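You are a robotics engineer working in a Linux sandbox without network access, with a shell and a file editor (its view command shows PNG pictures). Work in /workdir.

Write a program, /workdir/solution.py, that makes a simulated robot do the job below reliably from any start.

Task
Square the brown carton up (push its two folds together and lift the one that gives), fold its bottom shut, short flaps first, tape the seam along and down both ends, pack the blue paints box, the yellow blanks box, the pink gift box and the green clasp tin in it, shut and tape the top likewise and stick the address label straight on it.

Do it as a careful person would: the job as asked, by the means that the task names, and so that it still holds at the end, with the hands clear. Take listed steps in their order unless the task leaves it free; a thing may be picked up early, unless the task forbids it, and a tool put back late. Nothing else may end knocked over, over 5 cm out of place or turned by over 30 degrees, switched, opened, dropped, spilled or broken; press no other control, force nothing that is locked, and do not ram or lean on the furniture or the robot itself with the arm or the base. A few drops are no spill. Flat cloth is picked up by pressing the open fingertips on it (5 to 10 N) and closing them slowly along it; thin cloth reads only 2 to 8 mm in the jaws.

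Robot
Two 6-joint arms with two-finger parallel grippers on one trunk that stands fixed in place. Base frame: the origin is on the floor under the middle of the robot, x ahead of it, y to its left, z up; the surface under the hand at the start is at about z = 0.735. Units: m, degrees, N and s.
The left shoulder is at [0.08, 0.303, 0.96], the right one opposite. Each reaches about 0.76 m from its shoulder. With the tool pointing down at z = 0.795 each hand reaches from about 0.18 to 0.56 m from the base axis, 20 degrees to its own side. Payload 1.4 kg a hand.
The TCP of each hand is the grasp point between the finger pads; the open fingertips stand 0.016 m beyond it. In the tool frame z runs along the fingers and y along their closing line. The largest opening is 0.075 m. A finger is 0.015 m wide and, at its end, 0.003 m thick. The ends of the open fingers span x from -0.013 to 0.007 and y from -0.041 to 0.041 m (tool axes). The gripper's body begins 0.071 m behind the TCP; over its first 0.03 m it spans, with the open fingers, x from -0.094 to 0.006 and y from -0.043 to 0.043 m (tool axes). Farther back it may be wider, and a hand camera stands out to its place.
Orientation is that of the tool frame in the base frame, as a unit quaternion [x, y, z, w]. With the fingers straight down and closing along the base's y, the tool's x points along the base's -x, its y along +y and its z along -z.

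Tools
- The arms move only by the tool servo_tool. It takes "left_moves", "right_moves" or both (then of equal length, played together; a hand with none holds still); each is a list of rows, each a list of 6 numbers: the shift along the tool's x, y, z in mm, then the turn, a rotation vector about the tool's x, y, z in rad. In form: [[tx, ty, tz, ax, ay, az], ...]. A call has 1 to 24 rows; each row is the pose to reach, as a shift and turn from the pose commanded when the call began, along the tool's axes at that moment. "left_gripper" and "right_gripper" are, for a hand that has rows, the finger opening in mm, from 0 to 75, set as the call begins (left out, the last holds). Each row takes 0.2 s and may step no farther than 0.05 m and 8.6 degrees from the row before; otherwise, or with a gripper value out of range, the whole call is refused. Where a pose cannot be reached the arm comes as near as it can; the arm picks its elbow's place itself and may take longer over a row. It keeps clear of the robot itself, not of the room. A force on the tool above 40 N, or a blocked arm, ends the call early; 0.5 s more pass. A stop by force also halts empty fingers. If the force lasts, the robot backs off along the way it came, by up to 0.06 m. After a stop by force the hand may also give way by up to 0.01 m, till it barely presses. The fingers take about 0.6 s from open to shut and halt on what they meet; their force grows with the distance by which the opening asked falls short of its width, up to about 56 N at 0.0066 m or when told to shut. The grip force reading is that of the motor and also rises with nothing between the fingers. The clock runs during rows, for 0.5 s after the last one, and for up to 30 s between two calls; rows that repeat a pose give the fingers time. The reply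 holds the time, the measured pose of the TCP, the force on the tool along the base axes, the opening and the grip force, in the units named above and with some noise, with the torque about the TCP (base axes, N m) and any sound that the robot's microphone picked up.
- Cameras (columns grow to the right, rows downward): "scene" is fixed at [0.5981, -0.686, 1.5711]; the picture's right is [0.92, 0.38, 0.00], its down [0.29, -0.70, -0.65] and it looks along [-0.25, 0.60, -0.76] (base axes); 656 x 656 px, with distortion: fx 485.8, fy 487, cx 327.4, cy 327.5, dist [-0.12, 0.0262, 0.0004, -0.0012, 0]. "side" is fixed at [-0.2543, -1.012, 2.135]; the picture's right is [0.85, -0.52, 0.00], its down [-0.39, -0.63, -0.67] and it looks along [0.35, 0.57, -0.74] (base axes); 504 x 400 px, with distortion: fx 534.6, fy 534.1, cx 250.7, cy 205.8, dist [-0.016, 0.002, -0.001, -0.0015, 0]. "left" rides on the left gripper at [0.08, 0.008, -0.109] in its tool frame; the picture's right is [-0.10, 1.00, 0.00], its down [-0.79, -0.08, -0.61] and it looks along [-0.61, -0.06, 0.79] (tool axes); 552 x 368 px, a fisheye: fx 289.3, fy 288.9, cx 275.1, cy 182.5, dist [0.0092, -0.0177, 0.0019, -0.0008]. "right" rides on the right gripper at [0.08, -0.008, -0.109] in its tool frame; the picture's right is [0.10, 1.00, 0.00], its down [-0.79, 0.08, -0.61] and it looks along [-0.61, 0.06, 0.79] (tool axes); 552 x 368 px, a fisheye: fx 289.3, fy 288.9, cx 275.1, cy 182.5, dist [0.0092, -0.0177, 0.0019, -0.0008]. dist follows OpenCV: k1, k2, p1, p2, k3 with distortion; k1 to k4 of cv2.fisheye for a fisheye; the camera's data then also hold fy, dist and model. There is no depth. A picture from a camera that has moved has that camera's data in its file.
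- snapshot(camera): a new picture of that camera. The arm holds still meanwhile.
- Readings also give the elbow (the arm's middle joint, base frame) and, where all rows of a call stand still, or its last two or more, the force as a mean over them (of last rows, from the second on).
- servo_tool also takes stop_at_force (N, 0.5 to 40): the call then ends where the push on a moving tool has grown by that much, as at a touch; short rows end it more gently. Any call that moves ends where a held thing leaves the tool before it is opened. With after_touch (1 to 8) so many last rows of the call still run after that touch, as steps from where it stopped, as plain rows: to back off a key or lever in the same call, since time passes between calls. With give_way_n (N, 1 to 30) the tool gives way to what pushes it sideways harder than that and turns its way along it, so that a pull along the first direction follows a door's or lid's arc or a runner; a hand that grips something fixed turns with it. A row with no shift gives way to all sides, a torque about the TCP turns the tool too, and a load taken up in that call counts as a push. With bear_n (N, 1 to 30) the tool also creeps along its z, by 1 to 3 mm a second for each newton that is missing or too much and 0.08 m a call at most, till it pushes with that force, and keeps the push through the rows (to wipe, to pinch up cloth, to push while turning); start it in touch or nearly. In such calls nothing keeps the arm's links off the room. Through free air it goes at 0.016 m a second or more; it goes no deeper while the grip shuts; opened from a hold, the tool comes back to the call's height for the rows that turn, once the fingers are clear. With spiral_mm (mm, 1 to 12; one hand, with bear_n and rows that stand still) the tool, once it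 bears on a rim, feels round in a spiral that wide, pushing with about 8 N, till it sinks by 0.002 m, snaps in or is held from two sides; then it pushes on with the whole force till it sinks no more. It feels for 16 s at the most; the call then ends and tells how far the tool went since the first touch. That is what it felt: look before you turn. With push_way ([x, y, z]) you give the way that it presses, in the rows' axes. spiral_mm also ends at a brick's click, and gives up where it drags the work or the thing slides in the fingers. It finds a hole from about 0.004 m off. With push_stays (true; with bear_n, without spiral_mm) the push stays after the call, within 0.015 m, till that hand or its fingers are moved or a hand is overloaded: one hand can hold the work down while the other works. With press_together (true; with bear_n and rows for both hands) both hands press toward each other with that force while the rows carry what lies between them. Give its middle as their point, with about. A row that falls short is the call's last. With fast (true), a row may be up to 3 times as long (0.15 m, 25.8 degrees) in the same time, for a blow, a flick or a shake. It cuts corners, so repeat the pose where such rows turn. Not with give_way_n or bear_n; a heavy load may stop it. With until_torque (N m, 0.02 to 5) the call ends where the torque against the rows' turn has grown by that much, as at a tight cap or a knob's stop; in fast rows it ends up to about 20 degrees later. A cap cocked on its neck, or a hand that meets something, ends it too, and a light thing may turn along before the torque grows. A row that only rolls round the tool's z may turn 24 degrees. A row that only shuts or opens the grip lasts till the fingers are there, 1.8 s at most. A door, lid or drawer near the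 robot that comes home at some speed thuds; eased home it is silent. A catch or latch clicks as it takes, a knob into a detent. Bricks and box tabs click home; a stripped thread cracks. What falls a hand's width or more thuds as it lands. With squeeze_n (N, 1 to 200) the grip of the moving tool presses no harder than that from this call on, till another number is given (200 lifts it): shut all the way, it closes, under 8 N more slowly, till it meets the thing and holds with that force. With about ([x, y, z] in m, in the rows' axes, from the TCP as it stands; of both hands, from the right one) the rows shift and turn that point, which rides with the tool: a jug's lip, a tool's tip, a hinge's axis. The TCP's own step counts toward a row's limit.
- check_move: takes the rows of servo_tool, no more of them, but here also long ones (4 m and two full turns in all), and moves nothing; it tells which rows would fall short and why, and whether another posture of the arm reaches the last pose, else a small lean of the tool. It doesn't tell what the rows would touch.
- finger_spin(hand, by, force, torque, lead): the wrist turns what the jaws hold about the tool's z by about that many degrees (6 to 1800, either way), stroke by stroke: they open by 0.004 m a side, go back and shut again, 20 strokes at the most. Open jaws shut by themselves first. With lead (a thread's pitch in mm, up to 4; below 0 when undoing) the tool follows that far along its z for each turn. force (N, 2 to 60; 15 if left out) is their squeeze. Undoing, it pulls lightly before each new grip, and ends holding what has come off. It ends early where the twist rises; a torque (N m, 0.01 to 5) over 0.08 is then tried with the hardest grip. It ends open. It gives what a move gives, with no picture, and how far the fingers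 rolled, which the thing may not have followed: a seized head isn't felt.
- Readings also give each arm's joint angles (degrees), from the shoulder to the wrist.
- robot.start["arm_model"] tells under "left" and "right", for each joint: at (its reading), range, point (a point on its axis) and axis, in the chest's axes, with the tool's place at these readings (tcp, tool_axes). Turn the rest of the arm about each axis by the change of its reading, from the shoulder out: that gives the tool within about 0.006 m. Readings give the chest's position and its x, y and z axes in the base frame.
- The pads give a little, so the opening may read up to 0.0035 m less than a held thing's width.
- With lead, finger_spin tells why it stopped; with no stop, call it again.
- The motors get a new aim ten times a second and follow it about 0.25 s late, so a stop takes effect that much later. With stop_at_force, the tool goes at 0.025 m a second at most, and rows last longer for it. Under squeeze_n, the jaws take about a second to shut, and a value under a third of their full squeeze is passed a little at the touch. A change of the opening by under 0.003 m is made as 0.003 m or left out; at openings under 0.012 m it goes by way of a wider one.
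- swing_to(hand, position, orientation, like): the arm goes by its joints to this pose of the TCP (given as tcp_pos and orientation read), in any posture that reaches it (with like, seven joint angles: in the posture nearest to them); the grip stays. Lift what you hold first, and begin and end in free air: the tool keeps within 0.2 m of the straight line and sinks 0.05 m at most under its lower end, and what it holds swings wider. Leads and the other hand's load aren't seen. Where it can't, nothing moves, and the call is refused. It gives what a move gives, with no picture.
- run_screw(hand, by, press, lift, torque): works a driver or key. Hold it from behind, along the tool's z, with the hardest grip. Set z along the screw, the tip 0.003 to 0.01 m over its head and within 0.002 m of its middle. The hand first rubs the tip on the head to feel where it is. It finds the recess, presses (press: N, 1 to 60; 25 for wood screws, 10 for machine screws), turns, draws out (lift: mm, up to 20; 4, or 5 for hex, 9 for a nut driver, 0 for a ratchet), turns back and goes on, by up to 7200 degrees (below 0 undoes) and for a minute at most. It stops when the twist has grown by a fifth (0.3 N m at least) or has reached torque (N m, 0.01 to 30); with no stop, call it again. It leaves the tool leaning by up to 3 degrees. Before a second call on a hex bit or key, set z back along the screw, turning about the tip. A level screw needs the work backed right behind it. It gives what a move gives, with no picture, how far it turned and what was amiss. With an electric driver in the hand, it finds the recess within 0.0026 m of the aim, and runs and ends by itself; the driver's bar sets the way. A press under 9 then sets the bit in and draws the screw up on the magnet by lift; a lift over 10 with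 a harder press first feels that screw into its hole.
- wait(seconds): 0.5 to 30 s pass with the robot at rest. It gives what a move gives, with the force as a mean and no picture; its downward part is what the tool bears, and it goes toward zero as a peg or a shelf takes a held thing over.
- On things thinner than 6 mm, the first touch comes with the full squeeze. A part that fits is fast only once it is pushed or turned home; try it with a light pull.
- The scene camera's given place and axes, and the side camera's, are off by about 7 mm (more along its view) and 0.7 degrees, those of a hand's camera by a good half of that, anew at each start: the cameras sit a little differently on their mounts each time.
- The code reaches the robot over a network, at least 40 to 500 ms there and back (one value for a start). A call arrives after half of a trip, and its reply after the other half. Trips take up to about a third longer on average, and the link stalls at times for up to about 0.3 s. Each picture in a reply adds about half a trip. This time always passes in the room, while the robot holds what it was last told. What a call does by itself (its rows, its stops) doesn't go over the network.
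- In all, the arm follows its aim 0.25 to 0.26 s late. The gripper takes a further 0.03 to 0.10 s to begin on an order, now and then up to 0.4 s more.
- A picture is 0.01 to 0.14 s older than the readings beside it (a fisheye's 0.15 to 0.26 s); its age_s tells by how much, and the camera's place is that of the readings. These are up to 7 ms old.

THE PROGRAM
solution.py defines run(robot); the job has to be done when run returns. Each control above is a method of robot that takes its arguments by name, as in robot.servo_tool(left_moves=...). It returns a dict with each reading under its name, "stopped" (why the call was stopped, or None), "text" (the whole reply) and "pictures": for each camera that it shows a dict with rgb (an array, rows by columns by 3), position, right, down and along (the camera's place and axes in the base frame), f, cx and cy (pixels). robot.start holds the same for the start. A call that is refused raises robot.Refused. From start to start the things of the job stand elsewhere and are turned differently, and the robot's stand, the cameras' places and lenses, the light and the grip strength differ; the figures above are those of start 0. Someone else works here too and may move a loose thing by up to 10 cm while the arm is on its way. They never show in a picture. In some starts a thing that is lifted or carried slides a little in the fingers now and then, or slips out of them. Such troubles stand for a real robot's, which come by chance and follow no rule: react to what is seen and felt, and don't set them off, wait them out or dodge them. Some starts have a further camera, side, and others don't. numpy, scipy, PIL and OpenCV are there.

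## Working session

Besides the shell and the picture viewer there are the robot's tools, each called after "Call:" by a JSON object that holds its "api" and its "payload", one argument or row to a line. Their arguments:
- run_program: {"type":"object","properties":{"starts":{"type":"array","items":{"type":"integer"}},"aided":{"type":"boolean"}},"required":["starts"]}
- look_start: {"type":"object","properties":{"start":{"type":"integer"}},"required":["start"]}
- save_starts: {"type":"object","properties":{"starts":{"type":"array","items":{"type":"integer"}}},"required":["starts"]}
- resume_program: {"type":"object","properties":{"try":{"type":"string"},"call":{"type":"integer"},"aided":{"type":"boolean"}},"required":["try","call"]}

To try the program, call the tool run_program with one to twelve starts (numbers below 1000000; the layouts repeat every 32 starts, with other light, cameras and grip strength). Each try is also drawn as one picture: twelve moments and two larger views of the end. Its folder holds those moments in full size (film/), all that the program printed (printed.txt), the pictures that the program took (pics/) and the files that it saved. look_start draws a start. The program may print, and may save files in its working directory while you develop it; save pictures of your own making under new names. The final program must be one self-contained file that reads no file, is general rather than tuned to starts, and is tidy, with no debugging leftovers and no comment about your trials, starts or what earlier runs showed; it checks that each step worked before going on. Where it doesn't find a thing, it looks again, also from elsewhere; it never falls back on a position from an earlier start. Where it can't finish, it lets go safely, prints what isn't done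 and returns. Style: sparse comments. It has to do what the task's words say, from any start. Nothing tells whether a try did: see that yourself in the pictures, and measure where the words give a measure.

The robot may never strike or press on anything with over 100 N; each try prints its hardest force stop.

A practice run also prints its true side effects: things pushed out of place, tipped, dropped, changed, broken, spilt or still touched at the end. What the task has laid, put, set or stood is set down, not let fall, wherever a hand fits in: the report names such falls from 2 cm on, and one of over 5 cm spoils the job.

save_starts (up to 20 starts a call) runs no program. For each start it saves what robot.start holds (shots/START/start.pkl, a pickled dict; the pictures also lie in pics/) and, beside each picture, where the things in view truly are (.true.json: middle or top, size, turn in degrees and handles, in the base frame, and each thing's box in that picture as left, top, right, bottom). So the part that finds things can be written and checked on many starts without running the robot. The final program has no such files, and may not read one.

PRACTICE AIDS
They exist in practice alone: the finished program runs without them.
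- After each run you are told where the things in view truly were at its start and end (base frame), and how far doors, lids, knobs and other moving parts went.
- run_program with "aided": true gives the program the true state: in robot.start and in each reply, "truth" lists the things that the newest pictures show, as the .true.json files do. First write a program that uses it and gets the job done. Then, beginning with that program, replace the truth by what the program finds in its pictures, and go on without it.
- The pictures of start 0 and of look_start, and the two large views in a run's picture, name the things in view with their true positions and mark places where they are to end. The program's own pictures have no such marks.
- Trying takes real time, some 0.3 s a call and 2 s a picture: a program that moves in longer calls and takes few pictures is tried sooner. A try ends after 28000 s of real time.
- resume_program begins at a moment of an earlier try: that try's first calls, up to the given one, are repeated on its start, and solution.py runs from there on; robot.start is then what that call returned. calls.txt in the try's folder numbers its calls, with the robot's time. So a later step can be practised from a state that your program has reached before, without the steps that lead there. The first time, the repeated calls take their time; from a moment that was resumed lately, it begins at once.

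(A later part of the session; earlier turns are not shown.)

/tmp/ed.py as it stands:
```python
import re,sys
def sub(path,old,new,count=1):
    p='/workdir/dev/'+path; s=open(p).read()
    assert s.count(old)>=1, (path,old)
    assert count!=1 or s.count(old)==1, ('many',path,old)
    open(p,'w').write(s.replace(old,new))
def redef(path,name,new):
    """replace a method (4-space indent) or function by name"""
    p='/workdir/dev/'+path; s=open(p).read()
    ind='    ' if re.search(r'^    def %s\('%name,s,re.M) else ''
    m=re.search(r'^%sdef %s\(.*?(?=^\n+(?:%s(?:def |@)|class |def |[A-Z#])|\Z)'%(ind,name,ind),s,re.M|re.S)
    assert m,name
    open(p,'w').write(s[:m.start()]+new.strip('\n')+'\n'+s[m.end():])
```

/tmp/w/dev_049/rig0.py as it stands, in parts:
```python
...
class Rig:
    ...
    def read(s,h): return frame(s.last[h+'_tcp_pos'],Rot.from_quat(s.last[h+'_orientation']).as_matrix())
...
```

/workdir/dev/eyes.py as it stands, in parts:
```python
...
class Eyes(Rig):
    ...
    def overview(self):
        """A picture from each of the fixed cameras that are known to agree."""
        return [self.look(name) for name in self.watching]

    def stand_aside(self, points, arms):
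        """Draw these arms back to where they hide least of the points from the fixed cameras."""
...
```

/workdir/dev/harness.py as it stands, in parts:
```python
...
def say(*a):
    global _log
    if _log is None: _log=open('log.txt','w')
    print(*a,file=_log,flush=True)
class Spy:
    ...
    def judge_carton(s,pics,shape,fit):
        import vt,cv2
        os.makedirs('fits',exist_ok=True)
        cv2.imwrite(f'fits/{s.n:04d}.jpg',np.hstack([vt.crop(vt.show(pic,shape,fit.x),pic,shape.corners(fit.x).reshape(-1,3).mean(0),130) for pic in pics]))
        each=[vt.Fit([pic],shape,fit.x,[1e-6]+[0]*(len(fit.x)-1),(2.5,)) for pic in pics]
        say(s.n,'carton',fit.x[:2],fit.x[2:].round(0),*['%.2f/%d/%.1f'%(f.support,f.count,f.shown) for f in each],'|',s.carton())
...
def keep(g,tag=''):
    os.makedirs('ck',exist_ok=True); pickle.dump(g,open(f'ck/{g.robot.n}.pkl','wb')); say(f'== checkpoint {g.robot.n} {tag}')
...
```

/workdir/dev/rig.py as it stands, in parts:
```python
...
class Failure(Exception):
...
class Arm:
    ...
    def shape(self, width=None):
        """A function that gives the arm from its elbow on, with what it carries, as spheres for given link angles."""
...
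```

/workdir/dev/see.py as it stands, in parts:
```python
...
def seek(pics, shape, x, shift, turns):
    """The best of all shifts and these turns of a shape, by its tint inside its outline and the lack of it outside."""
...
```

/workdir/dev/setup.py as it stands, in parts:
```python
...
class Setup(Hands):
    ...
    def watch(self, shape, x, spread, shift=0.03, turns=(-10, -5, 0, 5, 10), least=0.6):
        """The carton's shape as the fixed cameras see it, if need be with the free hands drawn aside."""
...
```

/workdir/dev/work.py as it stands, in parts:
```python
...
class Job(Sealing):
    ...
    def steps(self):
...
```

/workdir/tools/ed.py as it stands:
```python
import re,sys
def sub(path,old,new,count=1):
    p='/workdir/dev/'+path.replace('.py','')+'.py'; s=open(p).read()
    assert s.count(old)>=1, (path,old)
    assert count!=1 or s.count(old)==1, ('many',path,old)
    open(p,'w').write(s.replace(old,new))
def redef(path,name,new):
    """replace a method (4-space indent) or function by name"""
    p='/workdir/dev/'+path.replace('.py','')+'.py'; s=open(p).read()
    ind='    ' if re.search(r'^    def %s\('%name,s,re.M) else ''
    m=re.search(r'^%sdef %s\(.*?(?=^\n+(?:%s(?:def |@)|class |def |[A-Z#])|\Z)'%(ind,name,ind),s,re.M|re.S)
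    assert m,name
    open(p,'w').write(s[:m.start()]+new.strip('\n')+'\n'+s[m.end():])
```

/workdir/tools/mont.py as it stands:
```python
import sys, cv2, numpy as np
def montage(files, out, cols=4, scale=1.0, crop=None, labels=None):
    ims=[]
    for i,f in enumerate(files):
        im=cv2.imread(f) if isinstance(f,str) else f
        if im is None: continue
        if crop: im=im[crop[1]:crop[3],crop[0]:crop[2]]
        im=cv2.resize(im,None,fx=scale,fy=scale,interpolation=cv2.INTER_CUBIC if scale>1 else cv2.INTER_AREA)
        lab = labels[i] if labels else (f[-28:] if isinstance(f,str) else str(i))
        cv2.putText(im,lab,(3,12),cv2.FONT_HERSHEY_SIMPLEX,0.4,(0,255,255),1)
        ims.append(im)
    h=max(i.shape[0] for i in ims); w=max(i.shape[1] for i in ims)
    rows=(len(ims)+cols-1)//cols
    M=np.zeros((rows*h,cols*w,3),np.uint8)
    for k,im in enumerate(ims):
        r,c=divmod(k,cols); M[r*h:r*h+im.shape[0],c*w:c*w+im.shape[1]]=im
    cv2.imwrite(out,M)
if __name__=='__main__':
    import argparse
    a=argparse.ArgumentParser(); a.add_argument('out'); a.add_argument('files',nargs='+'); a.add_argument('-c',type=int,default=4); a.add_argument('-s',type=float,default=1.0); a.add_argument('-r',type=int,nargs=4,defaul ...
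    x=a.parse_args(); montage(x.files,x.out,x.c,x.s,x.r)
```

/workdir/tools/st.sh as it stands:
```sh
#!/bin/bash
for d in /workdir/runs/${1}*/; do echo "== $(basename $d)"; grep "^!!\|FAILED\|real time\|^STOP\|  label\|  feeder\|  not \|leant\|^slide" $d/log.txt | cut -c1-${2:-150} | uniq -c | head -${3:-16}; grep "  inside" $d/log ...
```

```bash
cd /workdir; cat dev/seal.py
```

```text
from setup import *

TOP, ROLLER_RADIUS, SEAM_SPAN, LONG_RADIUS = 0.053, 0.012, 0.042, 0.057
END = HALF_LONG + CARD / 2
# A folded long flap that nothing holds springs back to less than this angle.
SPRUNG = 66


def hinge(B, wall):
    """The frame of an upper flap's crease, x outward and z up, by the heading of its wall in the carton's frame."""
    return B @ frame(R=rz(wall)) @ frame((HALF_SHORT, 0, 0.051) if wall % 180 else (HALF_LONG, 0, 0.047))


def on_flap(H, angle, radius, along, gap):
    return at(H, ry(-angle) @ vec(gap, along, radius))


def inward(H, angle):
    return -H[:3, :3] @ ry(-angle)[:, 0]


def on_short(B, arm, angle, gap=0.003, radius=None):
    H = hinge(B, 90 - 90 * arm.side)
    R = ry(np.interp(angle, (130, 150, 172), (25, 8, -10))) @ down(-90 * arm.side, 5 * (arm.side < 0))
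    radius = radius or np.interp(angle, (45, 120, 150), (0.06, 0.05, 0.058))
    return arm.within(tip(on_flap(H, angle, radius, 0.025 * arm.side, gap), H[:3, :3] @ R), 1)


def on_near(B, angle, gap=0.002):
    H = hinge(B, 90)
    radius = np.interp(angle, (40, 70), (LONG_RADIUS, 0.05))
    return tip(on_flap(H, angle, radius, 0.012, gap), H[:3, :3] @ down(180, np.interp(angle, (0, 90), (70, 45))))


def round_far(B, angle, ahead=0):
    return tip(on_flap(hinge(B, -90), angle, 0.05, 0.068, 0), B[:3, :3] @ rx(-angle - ahead) @ down(180, 55))


def on_far(B, angle):
    return tip(on_flap(hinge(B, -90), angle, LONG_RADIUS, 0.068, 0.002), B[:3, :3] @ down(180, 55), TIP + (0, 0.025, 0))


def on_seam(B, lean=30):
    return B @ tip((0.07, 0, TOP), down(180, lean))


def gun_at(B, x, z, tilt):
    """The tape gun with its roller at x along the seam and z over it, and its handle tilted up from the way ahead."""
    return B @ frame((x, 0, TOP + z), ry(180 - tilt) @ rx(-90)) @ frame(-ROLLER)


def on_wall(middle, outward, arm, reach):
    """The shut fingertips against the wall that faces the heading outward."""
    n = rz(outward)[:, 0]
    return arm.within(tip(middle + n * reach, turn(np.cross(UP, n), 18) @ down(outward - 90 * arm.side + 15 * (arm.side < 0), 35)))


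class Sealing(Setup):
    """Shutting and taping the flaps that are uppermost."""

    def turn_carton(self, yaw):
        """Clasp the standing carton by two fingertips, turn it towards a heading as far as the hands go and centre it on the bench."""
        B = self.box
        now = heading(B[:3, 0])
        axis = wrap(now - 95, 90) + 95
        half = (HALF_SHORT if round((now - axis) / 90) % 2 else HALF_LONG) + 0.005
        by = np.clip(wrap(yaw - now + 120) - 120, 42 - axis, 140 - axis)
        to = frame((*self.bench[:2, 3], B[2, 3]), rz(now + by))

        def clasp(s, gap=0.0, high=0.0):
            middle = up(blend(B, to, s), 0.03 + high)[:3, 3]
            return {arm: on_wall(middle, axis + s * by + 90 - 90 * arm.side, arm, half + gap) for arm in self.arms}

        def squeeze(s, force):
            return {arm: -arm.side * force * rz(axis + s * by)[:, 0] for arm in self.arms}

        self.travel(clasp(0, 0.03, 0.06), {arm: 0 for arm in self.arms})
        self.move(clasp(0, 0.02))
        self.move(clasp(0), step=0.006, push=squeeze(0, 1))
        self.bear(squeeze(0, 5))
        self.tell('clasp', *self.arms)  #dbg
        n = 1 + int(abs(by) / 31)
        for k in range(n):
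            way = [clasp(s) for s in (k + np.arange(1, 5) / 4) / n]
            self.move({arm: [poses[arm] for poses in way] for arm in self.arms}, step=0.015, swing=9, push=squeeze((k + 1) / n, 5))
            self.place_carton(blend(B, to, (k + 1) / n), self.upper, self.lower)
        self.tell('turned', *self.arms)  #dbg
        self.bear(squeeze(1, 0))
        self.move(clasp(1, 0.02))
        self.move(clasp(1, 0.03, 0.06))

    def set_straight(self, yaw, slack=1.0):
        """Bring the standing carton to the bench with this heading."""
        for _ in range(7):
            B = self.see_carton()
            if abs(wrap(heading(B[:3, 0]) - yaw)) < 7 * slack and apart(up(self.bench, B[2, 3] - TABLE), B)[0] < 0.02 * slack:
                return B
            self.turn_carton(yaw)
        raise Failure('the carton does not turn')

    def spread_long(self):
        """Bend the long flaps outward from inside, for if they lean in they block the short ones."""
        (L, R), B = self.arms, self.set_straight(SEAM)

        def inside(angle, high=0.0):
            return {arm: arm.within(tip(on_flap(hinge(B, -90 * arm.side), angle, LONG_RADIUS, 0, -0.005) + high * UP,
                                        B[:3, :3] @ down(85 + 90 * arm.side, 55))) for arm in self.arms}

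        clear = np.clip(max(self.upper[2:]) + 20, 22, 40)
        self.travel(inside(clear, 0.05), {L: 0, R: 0})
        self.move(inside(clear), step=0.015)
        self.move(inside(-5), step=0.008)
        for force in (2, 3.5, 5, 6.5, 8):
            self.move(inside(-18), step=0.008, rows=2, push={arm: -arm.side * force * B[:3, 1] for arm in self.arms})
            self.tell(('spread', force), L, R)  #dbg
            if (L.lag - R.lag) @ B[:3, 1] < 0.004:
                break
        self.move(inside(10), step=0.012, push={L: NONE, R: NONE})
        self.move(inside(10, 0.05))
        self.place_carton(B, (*self.upper[:2], -2, -2), self.lower)

    def shut_short(self, limit):
        """Fold both short flaps in beyond level, so that they stay; limit is how far the goods let the right one go."""
        self.spread_long()
        self.see_carton(loose=6)
        B, arms = self.set_straight(SEAM, 1.6), self.arms
        first = {arm: min(angle, 75) for arm, angle in zip(arms, self.upper)}
        self.travel({arm: arm.within(up(on_short(B, arm, first[arm], 0.025), 0.03)) for arm in arms}, {arm: 0 for arm in arms})
        self.move({arm: on_short(B, arm, first[arm], 0.025) for arm in arms})
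        self.settle(*arms)
        for angles, force in (((0, 15, 30, 45), 2), ((60, 75, 90), 2.5), ((105, 120, 135), 3), ((150,), 4.5), ((172,), 4.5)):
            ways = {arm: np.clip(angles, first[arm], most) for arm, most in zip(arms, (172, limit))}
            self.move({arm: [on_short(B, arm, a) for a in way] for arm, way in ways.items()}, step=0.01,
                      push={arm: force * inward(hinge(B, 90 - 90 * arm.side), way[-1]) for arm, way in ways.items()})
            self.tell(angles[-1], *arms)  #dbg
            if max(np.linalg.norm(arm.lag) for arm in arms) > 0.03:
                raise Failure('a short flap does not go down')
        self.move({arm: on_short(B, arm, 110, radius=0.05) for arm in arms}, step=0.015, push={arm: NONE for arm in arms})
        self.move({arm: on_short(B, arm, 80, 0.085, 0.03) for arm in arms})
        self.shear = np.clip(self.shear, -2, 2)
        self.see_carton((94, np.interp(limit, (112, 172), (62, 94)), *self.upper[2:]), 6)

    def twist_far(self, B, start, push):
        """Break the crease of the pinched far flap by turning the hand, and hold it half folded."""
        self.move({self.L: [round_far(B, a, 3) for a in np.linspace(min(start + 10, 55), 55, 5)] + [round_far(B, 38)]},
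                  step=0.008, swing=5, push={self.L: push})
        self.tell('twist', self.L)  #dbg

    def fold(self, arm, H, pose, angle, force, brace):
        """Push a long flap over, square to its face and as hard as it takes, and hold it down; the other hand keeps the carton in place."""
        def polar(p):
            x, _, z = at(inv(H), p)
            return np.degrees(np.arctan2(-x, z)), np.hypot(x, z)

        other, radius = self.other(arm), LONG_RADIUS
        rest = other.lag
        for _ in range(14):
            aim, way = min(angle + 18, 90), inward(H, angle + np.interp(angle, (15, 50), (-5, 9)))
            start = at(pose(angle), arm.contact)
            push = force * way + np.clip(np.interp(angle, (30, 60), (70, 300)) * (polar(start)[1] - radius), -3, 3) * inward(H, angle - 90)
            self.move({arm: tip(start + way * np.radians(aim - angle) * LONG_RADIUS, pose(aim)[:3, :3], arm.contact), other: other.goal},
                      step=0.008, rows=2, push={arm: push, other: push * (-1, -1, 0) - brace * UP})
            before, (angle, radius) = angle, polar(arm.touch - (other.lag - rest) * (1, 1, 0))
            self.tell((round(force, 1), round(angle), round(radius * 1000)), arm, other)  #dbg
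            if radius < 0.025 or angle > 76 and radius < 0.066 or force > 9 and 55 < angle < before + 2:
                break
            force = np.clip(force + np.clip((aim - angle - 5) / 6, -2, 2), 2, 11)
        if radius < 0.025 or angle < 55:
            raise Failure('a long flap does not go down')
        flat = shifted(pose(90), (arm.touch - at(pose(90), arm.contact)) * (1, 1, 0))
        self.move({arm: up(flat, max(0, arm.touch[2] - at(flat, arm.contact)[2] - 0.015)), other: other.goal}, rows=2,
                  push={arm: -12 * UP, other: -brace * UP})
        self.tell('flat', arm, other)  #dbg
        return arm.touch[2] - at(flat, arm.contact)[2]

    def press_far(self, B, angle):
        """Press the half folded far flap down with one finger, while the right hand holds the near one."""
        L, R = self.arms
        L.contact = TIP + (0, 0.025, 0)
        self.move({L: on_far(B, 30), R: R.goal}, swing=5, push={L: NONE, R: -12 * UP}, jaws={L: 0.05})
        B = self.see_carton((90, 90, 90, max(28, angle - 5)), 4, shift=0.025, least=0.45)
        if self.fold(L, hinge(B, -90), lambda angle: on_far(B, angle), 30, 3, 12) > 0.007:
            # The flap's edge may be resting on the right hand's fingertips.
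            self.move({L: L.goal, R: shifted(R.goal, 0.012 * B[:3, 1])}, rows=4, push={L: -11 * UP - B[:3, 1], R: 3.5 * B[:3, 1] - 11 * UP})
            self.move({L: L.goal, R: shifted(R.goal, R.lag * (1, 1, 0))}, rows=2, push={L: -11 * UP, R: -12 * UP})
            self.tell('room', L, R)  #dbg
        L.contact = TIP
        return B

    def shut_long(self, packed):
        """Fold the long flaps down, the near one against the pinched far one, and leave the left hand holding the seam."""
        L, R = self.arms
        B = self.see_carton(loose=6)
        near, far = np.clip(self.upper[2:], -15, 52)
        pinning = R.within(B @ tip((-0.065, 0.02, 0.042), down(0, 45)))
        self.travel({L: L.within(round_far(B, far) @ frame((0, 0, -0.065))), R: R.within(up(pinning, 0.075)) if packed else on_near(B, near, 0.025)},
                    {L: 0.05 if far < 25 else 0.03, R: 0 if packed else 0.07})
        self.settle(L, R)
        self.move({L: round_far(B, far), R: pinning if packed else R.goal}, step=0.012, push={R: -3 * UP * packed})
        self.grip(L, 0, rows=3)
        self.tell('pinch', L, R)  #dbg
        if not 0.0012 < L.width < 0.006:
            raise Failure('the far flap is not pinched')
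        if packed:
            self.twist_far(B, far, -3 * UP)
            self.move({R: [R.within(up(pinning, 0.033 * s) @ frame((0, 0, -0.07 * s))) for s in (0.5, 1)]}, push={R: NONE})
            self.place_carton(B, (90, 90, near, 38), self.lower)
            self.travel({R: on_near(B, near, 0.025)}, {R: 0.07})
        self.move({R: on_near(B, near)}, step=0.008)
        if abs(self.fold(R, hinge(B, 90), lambda angle: on_near(B, angle), near, 4 if near < 20 else 2, 1.5)) > 0.016:
            raise Failure('a long flap does not go down')
        if not packed:
            self.twist_far(B, far, -UP)
        B = self.press_far(B, far)
        self.move({L: on_seam(B, 55)}, rows=3, push={L: -10 * UP}, jaws={L: SEAM_SPAN})
        self.move({L: L.goal, R: R.goal}, rows=3, push={L: -13 * UP, R: NONE})
        self.move({R: shifted(R.goal, (-0.02, -0.1, 0.06))})

    def hold_seam(self):
        """Press the long flaps down, one under each finger of the left hand, once their creases are broken."""
        L, T = self.L, on_seam(self.box)
        self.travel({L: up(T, 0.06)}, {L: 0.066})
        self.move({L: up(T, 0.018)}, step=0.008, push={L: -2 * UP})
        self.move({L: T}, rows=5, jaws={L: SEAM_SPAN}, push={L: -9 * UP})

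    def lay_strip(self, stop):
        """Roll tape up the right end and along the seam to x = stop, and cut it; the left hand holds the carton until the roller nears it."""
        (L, R), B = self.arms, self.box
        X, wall, held = B[:3, 0], -END - ROLLER_RADIUS, L.goal

        def roll(x, z, tilt=112, along=0.0, lift=0.0, **options):
            goals, push = {R: gun_at(B, x, z, tilt) @ R.hold}, {R: along * X + lift * UP}
            if L.push.any():
                goals[L], push[L] = held, -along * X - 16 * UP
            self.heard = ''
            self.move(goals, push=push, **options)
            self.tell_gun(B, (x, z, tilt, along, lift))  #dbg
            return at(inv(B), R.touch) - TOP * UP

        self.travel({R: gun_at(B, wall - 0.04, 0.02, 115) @ R.hold})
        roll(wall - 0.03, -0.045)
        for depth in (0, 0.008, 0.016, 0.024, 0.032):
            off = roll(wall + depth, -0.045, along=1, step=0.008, rows=2)[0] - wall
            if R.pressing @ X > 1.3:
                break
        else:
            raise Failure('the roller does not meet the carton')
        lever = np.cross(R.pose[:3, 2], R.touch - R.pose[:3, 3]) @ X
        self.load(R, 'gun', R.hold @ frame(R=rz(np.degrees(off / lever))))
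        roll(wall - 0.006, -0.056, rows=2)
        roll(wall, -0.052, along=2, rows=2)
        roll(wall, -0.046, along=5.5, lift=0.5, rows=3)
        roll(wall, -0.012, along=5.5, lift=0.5, step=0.007)
        if 'rip' not in self.heard:
            roll(wall - 0.03, -0.012)
            raise Failure('the tape does not take hold')
        for z in (0.002, 0.008, 0.015, 0.023, 0.032):
            if roll(wall + 0.002, z, along=3.5, lift=0.5, step=0.005)[0] > wall + 0.011:
                break
        else:
            raise Failure('the roller does not get over the edge')
        x = max(at(inv(B), R.touch)[0], -0.1)
        roll(x, ROLLER_RADIUS, along=0.5, lift=-2, step=0.008)
        roll(x + 0.005, ROLLER_RADIUS, along=0.5, lift=-5.5, rows=2)
        roll(-0.02, ROLLER_RADIUS, 100, 0.5, -5.5, step=0.009)
        laid = 'rip' in self.heard
        if stop > -0.02:
            self.bear({L: NONE}, rows=3)
            self.move({L: L.within(shifted(L.goal, 0.09 * X + 0.04 * UP))})
            self.stand_aside(at(B, TOP * UP)[None], [L])
            roll(stop, ROLLER_RADIUS, 90, 0.5, -5.5, step=0.009)
        roll(stop + 0.003, ROLLER_RADIUS, 115, lift=-3)
        roll(stop + 0.003, ROLLER_RADIUS, 126, lift=-3)
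        roll(stop - 0.02, 0.09, 110)
        if not laid:
            raise Failure('the tape does not run')

    def tell_gun(self, B, what):  #dbg
        say(self.robot.n, 'roll', vec(*what) * (1000, 1000, 1, 1, 1), 'at', ((at(inv(B), self.R.touch) - TOP * UP) * 1000).round(0), 'P', (self.R.pressing @ B[:3, :3]).round(1), self.heard, self.robot.gun(self.R, B))  #dbg

    def tape_end(self, stop, packed=False):
        """Lay one strip from the right end, after shutting the long flaps if they stand open."""
        self.park_gun()
        shut = self.see_flaps()
        self.set_straight(SEAM, 1.6)
        if min(self.upper[2:]) < 38:
            self.shut_long(packed)
        else:
            self.hold_seam()
        self.move({self.L: on_seam(self.box)}, rows=3, push={self.L: -16 * UP})
        self.tell('hold', self.L)  #dbg
        self.place_carton(self.box, SHUT, self.lower)
        if abs(self.L.lag[2]) > 0.012 or not (shut or self.held_shut()):
            raise Failure('the long flaps are not shut')
        self.see_carton(shift=0.02, least=0.45)
        self.spot = self.park
        self.take(self.R, 'gun', FOR_TAPING)
        self.checkpoint('gun')  #dbg
        self.lay_strip(stop)
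        self.park_gun()
        if self.L.push.any():
            self.bear({self.L: NONE})
            self.move({self.L: up(self.L.goal, 0.04)})
        if not self.see_flaps():
            raise Failure('the tape does not hold the flaps')
        if not self.taped(stop):
            raise Failure('the tape does not cover the seam')
        self.rub_down([self.box @ frame((x, 0, TOP)) for x in (-0.082, -0.092, -0.102)], 0.026)

    def taped(self, stop):
        """Whether the fixed cameras show tape over the seam as far as x = stop, and down the right end if that faces them."""
        pics, across = self.overview(), (-0.058, 0.058, -0.006, 0.006)
        seam, end = grid(np.linspace(-0.098, stop, 12), across, TOP), grid(TOP - vec(0.015, 0.022, 0.029), across, -END)[..., ::-1]
        for P, outward, least in ((at(self.box, seam), UP, 0.05), (at(self.box, end), -self.box[:3, 0], 0.015)):
            verdicts = []
            for pic in pics:
                sight = pic.T[:3, 3] - P[0, 0]
                shown = pic.shows(P.reshape(-1, 3)).reshape(-1, 4).all(1) & (unit(sight) @ outward > 0.25)
                depth = np.linalg.norm(sample(pic.chroma, pic.pixel(P)), axis=2)[shown]
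                gain = depth[:, 2:].min(1) - depth[:, :2].min(1)
                say('  tape', (gain * 100).round())  #dbg
                verdicts += [np.mean(gain > least) > 0.6] if len(gain) > 2 else []
            if verdicts and not any(verdicts):
                return False
        return True

    def rub_down(self, spots, width):
        """Press the right hand's fingertips on these spots, one after another."""
        R = self.R
        poses = [R.within(spot @ tip(NONE, down(0, 35))) for spot in spots]
        if apart(R.goal, poses[0])[0] > 0.1:
            self.travel({R: R.within(up(poses[0], 0.04))}, {R: width})
        for T in poses:
            self.move({R: [up(T, 0.012), T]}, step=0.012, jaws={R: width})
            self.bear({R: -6 * UP})
            self.move({R: up(T, 0.012)}, rows=2, push={R: NONE})
        self.move({R: R.within(up(R.goal, 0.03))})

    def flap_fits(self, pics, shift, reaches=(9, 6, 4, 3, 2.5)):
        """The standing carton with each long flap as it was or sprung back; in the last fit they are folded farthest."""
        shape, fits = carton_shape(lambda x: planar(x, self.box[2, 3]), self.lower), []
        for near, far in itertools.product(*[(45, 90) if angle > SPRUNG else (0, 45) for angle in self.upper[2:]]):
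            x = np.r_[self.box[:2, 3], heading(self.box[:3, 0]), self.shear, self.upper[:2], near, far]
            x = seek(pics, shape, x, shift, np.arange(-3, 4) * shift * 100)
            for k in (6, 7):
                angles = (90,) if x[k] == 90 else x[k] + np.arange(-20, 21, 8)
                x = max((np.r_[x[:k], angle, x[k + 1:]] for angle in angles), key=lambda x: likeness(pics, shape, x))
            fits.append(Fit(pics, shape, x, (0.03, 0.03, 10, 2, 5, 5, 5, 5), reaches))
        say('  flaps', *['%d,%d:%.2f/%d' % (*f.x[6:], f.support, f.count) for f in fits])  #dbg
        return fits

    def see_flaps(self):
        """Find the standing carton and tell whether its long flaps stay shut."""
        self.stand_aside(filling(self.space['carton'])[:, :3], self.arms)
        x = max(self.flap_fits(self.overview(), 0.06), key=lambda fit: fit.support + (fit.count - np.abs(fit.x[4:] - self.upper).sum()) / 2000).x
        self.place_carton(planar(x, self.box[2, 3]), x[4:], self.lower)
        self.see_carton(loose=5)
        shut = min(self.upper[2:]) > SPRUNG
        if shut:
            self.place_carton(self.box, SHUT, self.lower)
        return shut

    def held_shut(self):
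        """Whether the hands' cameras show both long flaps lying flat."""
        supports = sum(vec(*(fit.support for fit in self.flap_fits([self.look(arm.name)], 0.03, (14, 9, 6, 4, 3, 2.5)))) for arm in self.arms)
        return supports[-1] > supports.max() - 0.18

    def seal(self, packed):
        """Shut the flaps that are uppermost and tape them with two strips that overlap, one from each end."""
        self.attempt(self.shut_short, 112 if packed else 172, tries=4)
        self.checkpoint('short')  #dbg
        self.attempt(self.tape_end, 0.055, packed, tries=4)
        self.checkpoint('strip')  #dbg
        self.attempt(self.set_straight, SEAM - 180)
        self.place_carton(self.box @ frame(R=rz(180)), SHUT, self.lower)
        self.checkpoint('round')  #dbg
        self.attempt(self.tape_end, -0.02, tries=4)
```

```bash
cd /workdir; grep -v "sighting\|^  File\|^    \|^Trace\|^rig\|^$" runs/103_start251/log.txt | cut -c1-200 | head -75 | tail -52; python3 tools/mont.py /tmp/m.png $(ls runs/103_start251/fits/* | tail -12 | head -6) -c 2
```

```text
83 took gun 0.0217 [-0.     0.001 -0.002]
95 saw gun [ 0.522 -0.471 65.269] 0.81/111 err [  4.5 -10.3   0.3]
== checkpoint 95 making room
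##### squaring the carton 95
99 saw flat [ 0.447  0.068 96.578] 0.89/238 err [ 2.1 -1.3  0.2]
110 saw flat [ 0.446  0.016 54.436] 0.83/231 err [ 1.5 -0.2  0. ]
121 saw flat [ 0.451 -0.006 27.19 ] 0.73/199 err [1.4 1.8 0.4]
132 saw flat [ 0.446 -0.023 -0.088] 0.83/208 err [0.7 2.8 0.5]
134 carton [ 0.451 -0.023] [ -0. -88.   0.   0.   0.   0.] 0.82/125/0.9 0.98/57/0.7 | 
136 saw flat [ 0.446 -0.023 -0.042] 0.82/207 err [0.7 2.8 0.5]
140 touch l lag [ 0.  3. -2.] P [-0. -6. -3.] r lag [0. 4. 3.] P [ 0.  4. -2.] 
141 (14, np.float64(0.007), np.float64(0.002)) l lag [-1. -0. -1.] P [ -0. -15.  -2.] r lag [-0.  8.  4.] P [-0. 11.  1.] 
142 (18, np.float64(0.01), np.float64(0.016)) l lag [-2. -2. -1.] P [ -0. -18.  -1.] r lag [-0.  9.  7.] P [-0. 15.  1.] 
143 (22, np.float64(0.014), np.float64(0.027)) l lag [-2. -4. -0.] P [ -0. -21.  -1.] r lag [-1. 11. 10.] P [-0. 19.  1.] 
144 25 l lag [-2. -3. -1.] P [ -0. -13.  -1.] r lag [0. 6. 7.] P [ 0. 12. -4.] 
145 45 l lag [-1. -2. -1.] P [ -0. -11.  -1.] r lag [-2. 11. 12.] P [ 1.  9. -5.] 
146 65 l lag [-1. -2. -2.] P [-0. -8. -1.] r lag [-2. 22. 13.] P [-0.  3. -4.] 
147 85 l lag [ -3. -14.  -1.] P [-0. -1.  2.] r lag [-7. 22.  4.] P [ 0.  1. -2.] 
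148 100 l lag [ -3. -14.  -1.] P [-0. -0.  2.] r lag [-11.   9.  -5.] P [ 1.  2. -2.] 
149 110 l lag [ -3. -13.  -1.] P [-0.  0.  1.] r lag [-14.   1. -16.] P [ 1.  2. -2.] 
150 112 l lag [ 3.  1. -1.] P [-1.  0.  0.] r lag [-15.   3. -15.] P [ 0.  1. -2.] 
151 125 l lag [2. 0. 1.] P [-0.  0.  0.] r lag [-10.   5.  -9.] P [ 1.  1. -3.] 
153 136 l lag [3. 1. 1.] P [-0. -0.  0.] r lag [-3.  7.  9.] P [ 2.  3. -9.] 
154 120 l lag [3. 1. 1.] P [-0. -0.  0.] r lag [ -3.  -4. -12.] P [-0.  1. -0.] 
155 95 l lag [3. 2. 2.] P [-1. -0. -0.] r lag [ 2. -2. -2.] P [-0.  0.  0.] 
160 carton [0.448 0.005] [-2.  1.  0.  0.  0.  0.] 0.85/186/1.0 0.92/61/0.8 | C[0.446, 0.076, 0.737] y-93 t0 bwk=88.6 lw=91.4 rw=91.4
165 pinch r lag [ 5. -5. 11.] P [ 0.  1. -3.] 
== checkpoint 170 squaring the carton
##### shutting and taping the bottom 170
172 carton [0.424 0.005] [116.   6.   0.   0.   0.   0.] 0.89/87/0.4 0.75/30/0.5 | C[0.5, 0.029, 0.861] y111 t90 bbfk=-5.1 bwk=92 lw=88 rw=88
176 carton [0.429 0.005] [111.   0.   0.   0.   0.   0.] 0.81/174/1.0 0.94/61/0.8 | C[0.5, 0.029, 0.861] y111 t90 bbfk=-5.1 bwk=92 rw=88
181 ('spread', 2) l lag [-2. -6.  5.] P [ 2.  2. -0.] r lag [2. 4. 3.] P [-2. -2.  0.] 
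182 ('spread', 3.5) l lag [ 0. -4.  5.] P [ 3.  2. -1.] r lag [0. 4. 3.] P [-3. -3.  0.] 
186 carton [0.45  0.008] [122.   0.  -3.   1.  -2.   0.] 0.34/39/0.5 0.51/26/0.6 | C[0.506, 0.014, 0.861] y95 t90 bbfk=-6 bwk=82.2 lw=97.8 rw=97.8
190 carton [0.448 0.008] [117.  -3.  -4.   4.  -6.  -0.] 0.36/78/1.0 0.64/46/0.8 | C[0.506, 0.014, 0.861] y95 t90 bbfk=-6 bwk=82.2 rw=97.8
!! shut_short (172,) the carton is not as it should be
n step(*args)
194 carton [0.451 0.01 ] [118.  -2.   0.   0.  -2.  -2.] 0.34/72/1.0 0.62/41/0.8 | C[0.506, 0.014, 0.861] y95 t90 bbfk=-6 bwk=82.2 rw=97.8
196 carton [0.451 0.011] [119.  -1.   0.   0.  -2.  -2.] 0.33/71/1.0 0.61/40/0.8 | C[0.506, 0.014, 0.861] y95 t90 bbfk=-6 bwk=82.2 rw=97.8
!! shut_short (172,) the carton is not as it should be
200 carton [0.447 0.008] [115.  -3.   0.   0.  -2.  -2.] 0.35/76/1.0 0.67/44/0.8 | C[0.506, 0.014, 0.861] y95 t90 bbfk=-6 bwk=82.2 rw=97.8
202 carton [0.448 0.008] [116.  -3.   0.   0.  -2.  -2.] 0.32/69/1.0 0.67/45/0.8 | C[0.506, 0.014, 0.861] y95 t90 bbfk=-6 bwk=82.2 rw=97.8
!! shut_short (172,) the carton is not as it should be
206 carton [0.448 0.008] [116.  -3.   0.   0.  -2.  -2.] 0.33/70/1.0 0.65/43/0.8 | C[0.506, 0.014, 0.861] y95 t90 bbfk=-6 bwk=82.2 rw=97.8
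208 carton [0.448 0.008] [115.  -3.   0.   0.  -2.  -2.] 0.34/72/1.0 0.68/45/0.8 | C[0.506, 0.014, 0.861] y95 t90 bbfk=-6 bwk=82.2 rw=97.8
!! shut_short (172,) the carton is not as it should be
FAILED shutting and taping the bottom the carton is not as it should be Traceback (most recent call last):
During handling of the above exception, another exception occurred:
217 saw gun [ 0.52  -0.468 65.082] 0.81/114 err [ 2.8 -7.9  0.1]
223 took gun 0.0217 [-0.003 -0.001 -0.001]
236 saw gun [ 0.483 -0.244  0.741] 0.88/125 err [ 2.4 -3.8  0.7]
real time 484
```

View /tmp/m.png

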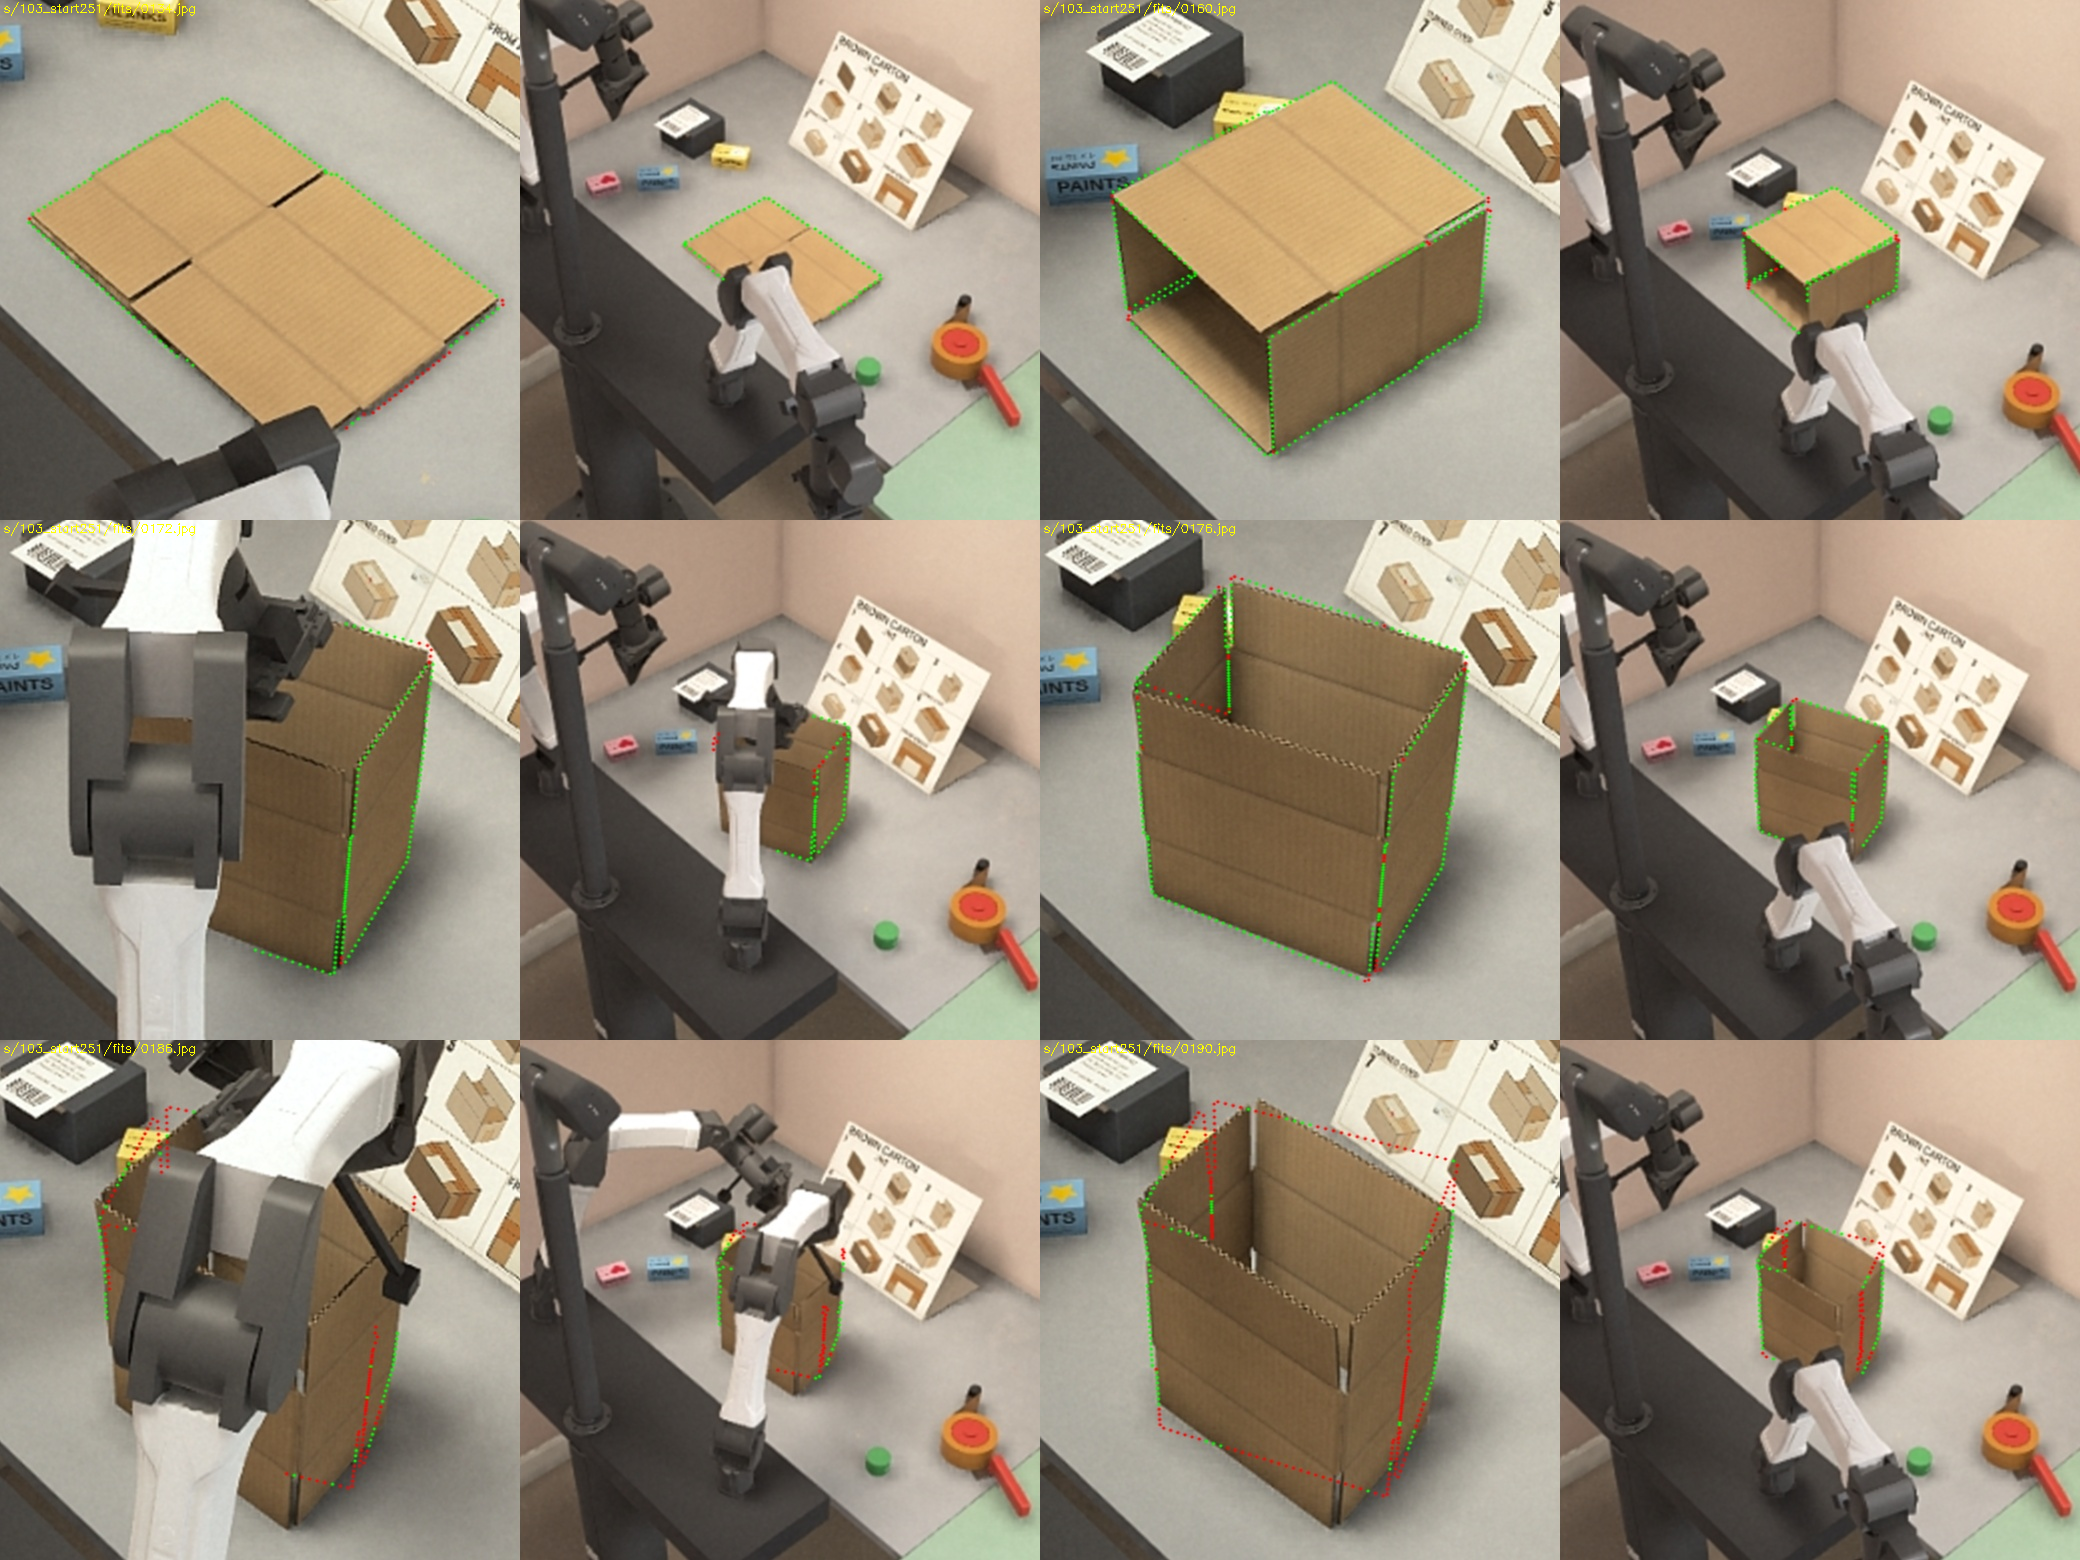

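```bash
cd /workdir; grep -n "watch(\|turns=" dev/{setup,seal,work,hands,eyes}.py tools/oracle_more.py | head; cat > /tmp/e1.py <<'E'
exec(open('tools/ed.py').read())
redef('setup','watch','''    def watch(self, shape, x, spread, shift=0.03, least=0.6):
        """The carton's shape as the fixed cameras see it, if need be with the free hands drawn aside and far from where it was."""
        def fitted(x, shift, turns):
            return Fit(pics, shape, seek(pics, shape, x, shift, turns), spread, (9, 6, 4, 3, 2.5))

        for again in (False, True):
            if again:
                self.stand_aside(shape.corners(x).reshape(-1, 3), [arm for arm in self.arms if not arm.push.any() and not arm.held])
            pics = self.overview()
            fit = fitted(x, shift, (-10, -5, 0, 5, 10))
            if again and fit.support < least + 0.12:
                starts = [np.r_[x[:2], x[2] + yaw, shear, x[4:]] for yaw in range(-75, 76, 15) for shear in (-8, 0, 8)]
                fit = max([fit] + [fitted(start, 0.08, (-5, 0, 5)) for start in starts], key=lambda fit: fit.count * fit.support)
            self.robot.judge_carton(pics, shape, fit)  #dbg
            if fit.support > least and fit.shown > (0.3 if again else 0.55):
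                return fit.x
        raise Failure('the carton is not as it should be')
''')
E
python3 /tmp/e1.py; cat > solution.py <<'E'
import sys; sys.path.insert(0,'/workdir/dev')
from work import *
from harness import *
@guarded
def run(robot):
    g=again(robot,'103_start251',170)
    for w,f in g.steps()[3:]:
        say('#####',w,g.robot.n); f(); keep(g,w)
    print('done')
E
tools/st.sh 103_start249 160 30; tools/st.sh 103_start260 160 30; tools/st.sh 103_start248 160 30
```

```text
dev/setup.py:204:    def watch(self, shape, x, spread, shift=0.03, turns=(-10, -5, 0, 5, 10), least=0.6):
dev/setup.py:271:        x = self.watch(carton_shape(lambda x: planar(x, high), self.lower), x,
== 103_start249
      1   feeder 0.042524973023682834 1.0
      1   label [ 0.001 -0.026] -0.40029947834362645 1.0 90 0.9803921568627451
      1 real time 1529
blue 64 yellow 69 pink 59 green 37 
== 103_start260
      1 slide yellow [-0.089 -0.013  0.   ] [ 3.998 60.541 62.091 37.632  1.264 85.929]
      1 slide pink [-0.075  0.05   0.   ] [-13.296  74.913  57.17   -6.831   3.832  86.997]
      1 slide pink [-0.09   0.009  0.   ] [-10.458  64.455  63.149  17.64    2.402  86.129]
      1   feeder 0.027564271512840476 1.0
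      1   label [-0.008 -0.027] 0.0540738010638222 1.0 92 0.9818181818181818
      1 real time 1532
blue 74 yellow 10 pink 37 green 34 
== 103_start248
      1   not pink (array([ 0.335,  0.571, -8.609]), np.float64(0.91), 20, np.float64(0.96))
      1   not pink None
      1   not pink (array([ 0.335,  0.571, -8.609]), np.float64(0.91), 20, np.float64(0.96))
      1   not gun (array([  0.334,  -0.42 , -80.321]), np.float64(0.37), 55, np.float64(0.7))
      1   not gun (array([  0.346,  -0.435, -78.86 ]), np.float64(0.38), 59, np.float64(0.72))
      1   feeder 0.06005959124969584 1.0
      1   label [ 0.002 -0.029] 0.4864963294428577 1.0 94 0.9818181818181818
      1 real time 1513
blue 78 yellow 50 pink 54 green 39 
```

Call:
{"api": "resume_program", "payload": {
  "try": "103_start251",
  "call": 170,
  "aided": true
}}

```text
start 251: the program ran to its end; ended at 882 s after 286 calls; force stops 0; side effects: order gun is still touched; order gun does not stay where it was left; picture: runs/104_start251/film.png
truly, at the start (base frame, m): brown carton middle [0.37, 0.062, 0.737], turned 6.0 degrees; blue paints box middle [0.414, 0.364, 0.754], turned 145.0 degrees; brown carton inside top [0.375, 0.018, 0.813], turned 6.0 degrees; yellow blanks box middle [0.597, 0.316, 0.752], turned 127.0 degrees; pink gift box middle [0.306, 0.433, 0.749], turned 164.0 degrees; green clasp tin middle [0.355, -0.374, 0.752], turned 32.0 degrees; address label middle [0.552, 0.443, 0.81], turned -85.0 degrees; red tape gun middle [0.44, -0.252, 0.764], turned 1.0 degrees; brown carton front top flap middle [0.361, 0.15, 0.737], turned to 0.0 degrees (shut 90.0, open 0.0); brown carton left top flap middle [0.326, 0.143, 0.743], turned to 0.0 degrees (shut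 90.0, open 0.0); label feeder middle [0.578, 0.445, 0.772], turned -85.0 degrees; brown carton back top flap middle [0.51, 0.166, 0.746], turned to 0.0 degrees (shut 90.0, open 0.0); brown carton left wall middle [0.335, 0.058, 0.743], turned to 2.0 degrees (shut 90.0, open 0.0); brown carton back wall middle [0.519, 0.078, 0.746], turned to 178.0 degrees (shut 90.0, open 0.0); brown carton left bottom flap middle [0.345, -0.026, 0.743], turned to 0.0 degrees (shut 90.0, open 0.0); brown carton front bottom flap middle [0.38, -0.026, 0.737], turned to 0.0 degrees (shut 90.0, open 0.0)
truly, at the end (base frame, m): brown carton middle [0.504, 0.041, 0.861], turned 106.0 degrees; blue paints box middle [0.414, 0.364, 0.754], turned 145.0 degrees; brown carton inside top [0.431, 0.019, 0.906], turned 106.0 degrees; yellow blanks box middle [0.597, 0.316, 0.752], turned 127.0 degrees; pink gift box middle [0.306, 0.433, 0.749], turned 164.0 degrees; green clasp tin middle [0.355, -0.374, 0.752], turned 32.0 degrees; address label middle [0.552, 0.443, 0.81], turned -85.0 degrees; red tape gun middle [0.511, -0.226, 1.046], turned 105.0 degrees; brown carton right bottom flap middle [0.408, 0.092, 0.907], turned to 91.9 degrees (shut 90.0, open 0.0); brown carton back bottom flap middle [0.385, 0.012, 0.935], turned to 53.6 degrees (shut 90.0, open 0.0); brown carton right wall middle [0.398, 0.129, 0.861], turned to 87.4 degrees (shut 90.0, open 0.0); brown carton front bottom flap middle [0.492, 0.037, 0.948], turned to 20.1 degrees (shut 90.0, open 0.0); brown carton back wall middle [0.355, 0.003, 0.861], turned to 92.6 degrees (shut 90.0, open 0.0); brown carton left bottom flap middle [0.452, -0.048, 0.907], turned to 92.5 degrees (shut 90.0, open 0.0); brown carton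 right top flap middle [0.398, 0.129, 0.777], turned to -0.0 degrees (shut 90.0, open 0.0); brown carton left wall middle [0.461, -0.085, 0.861], turned to 87.4 degrees (shut 90.0, open 0.0)
truly, parts that move: brown carton front top flap turns from 90 (shut) to 0 (open) degrees: 0 at the start, -0.9 to 4.1 on the way, -0.7 at the end; brown carton left top flap turns from 90 (shut) to 0 (open) degrees: 0 at the start, 0 to 3.6 on the way, 0.8 at the end; brown carton back top flap turns from 90 (shut) to 0 (open) degrees: 0 at the start, -0.5 to 8.1 on the way, 2.8 at the end; brown carton left wall turns from 90 (shut) to 0 (open) degrees: 2 at the start, 2 to 135 on the way, 87.4 at the end; brown carton back wall turns from 90 (shut) to 0 (open) degrees: 178 at the start, 45 to 178 on the way, 92.6 at the end; brown carton left bottom flap turns from 90 (shut) to 0 (open) degrees: 0 at the start, 0 to 171.4 on the way, 92.5 at the end; brown carton front bottom flap turns from 90 (shut) to 0 (open) degrees: 0 at the start, -8.5 to 38.4 on the way, 20.1 at the end; brown carton back bottom flap turns from 90 (shut) to 0 (open) degrees: 0 at the start, -16.8 to 90.8 on the way, 53.6 at the end
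EXC e 36, in attempt
    raise Failure(str(trouble))
rig.Failure: the tape does not take hold
```

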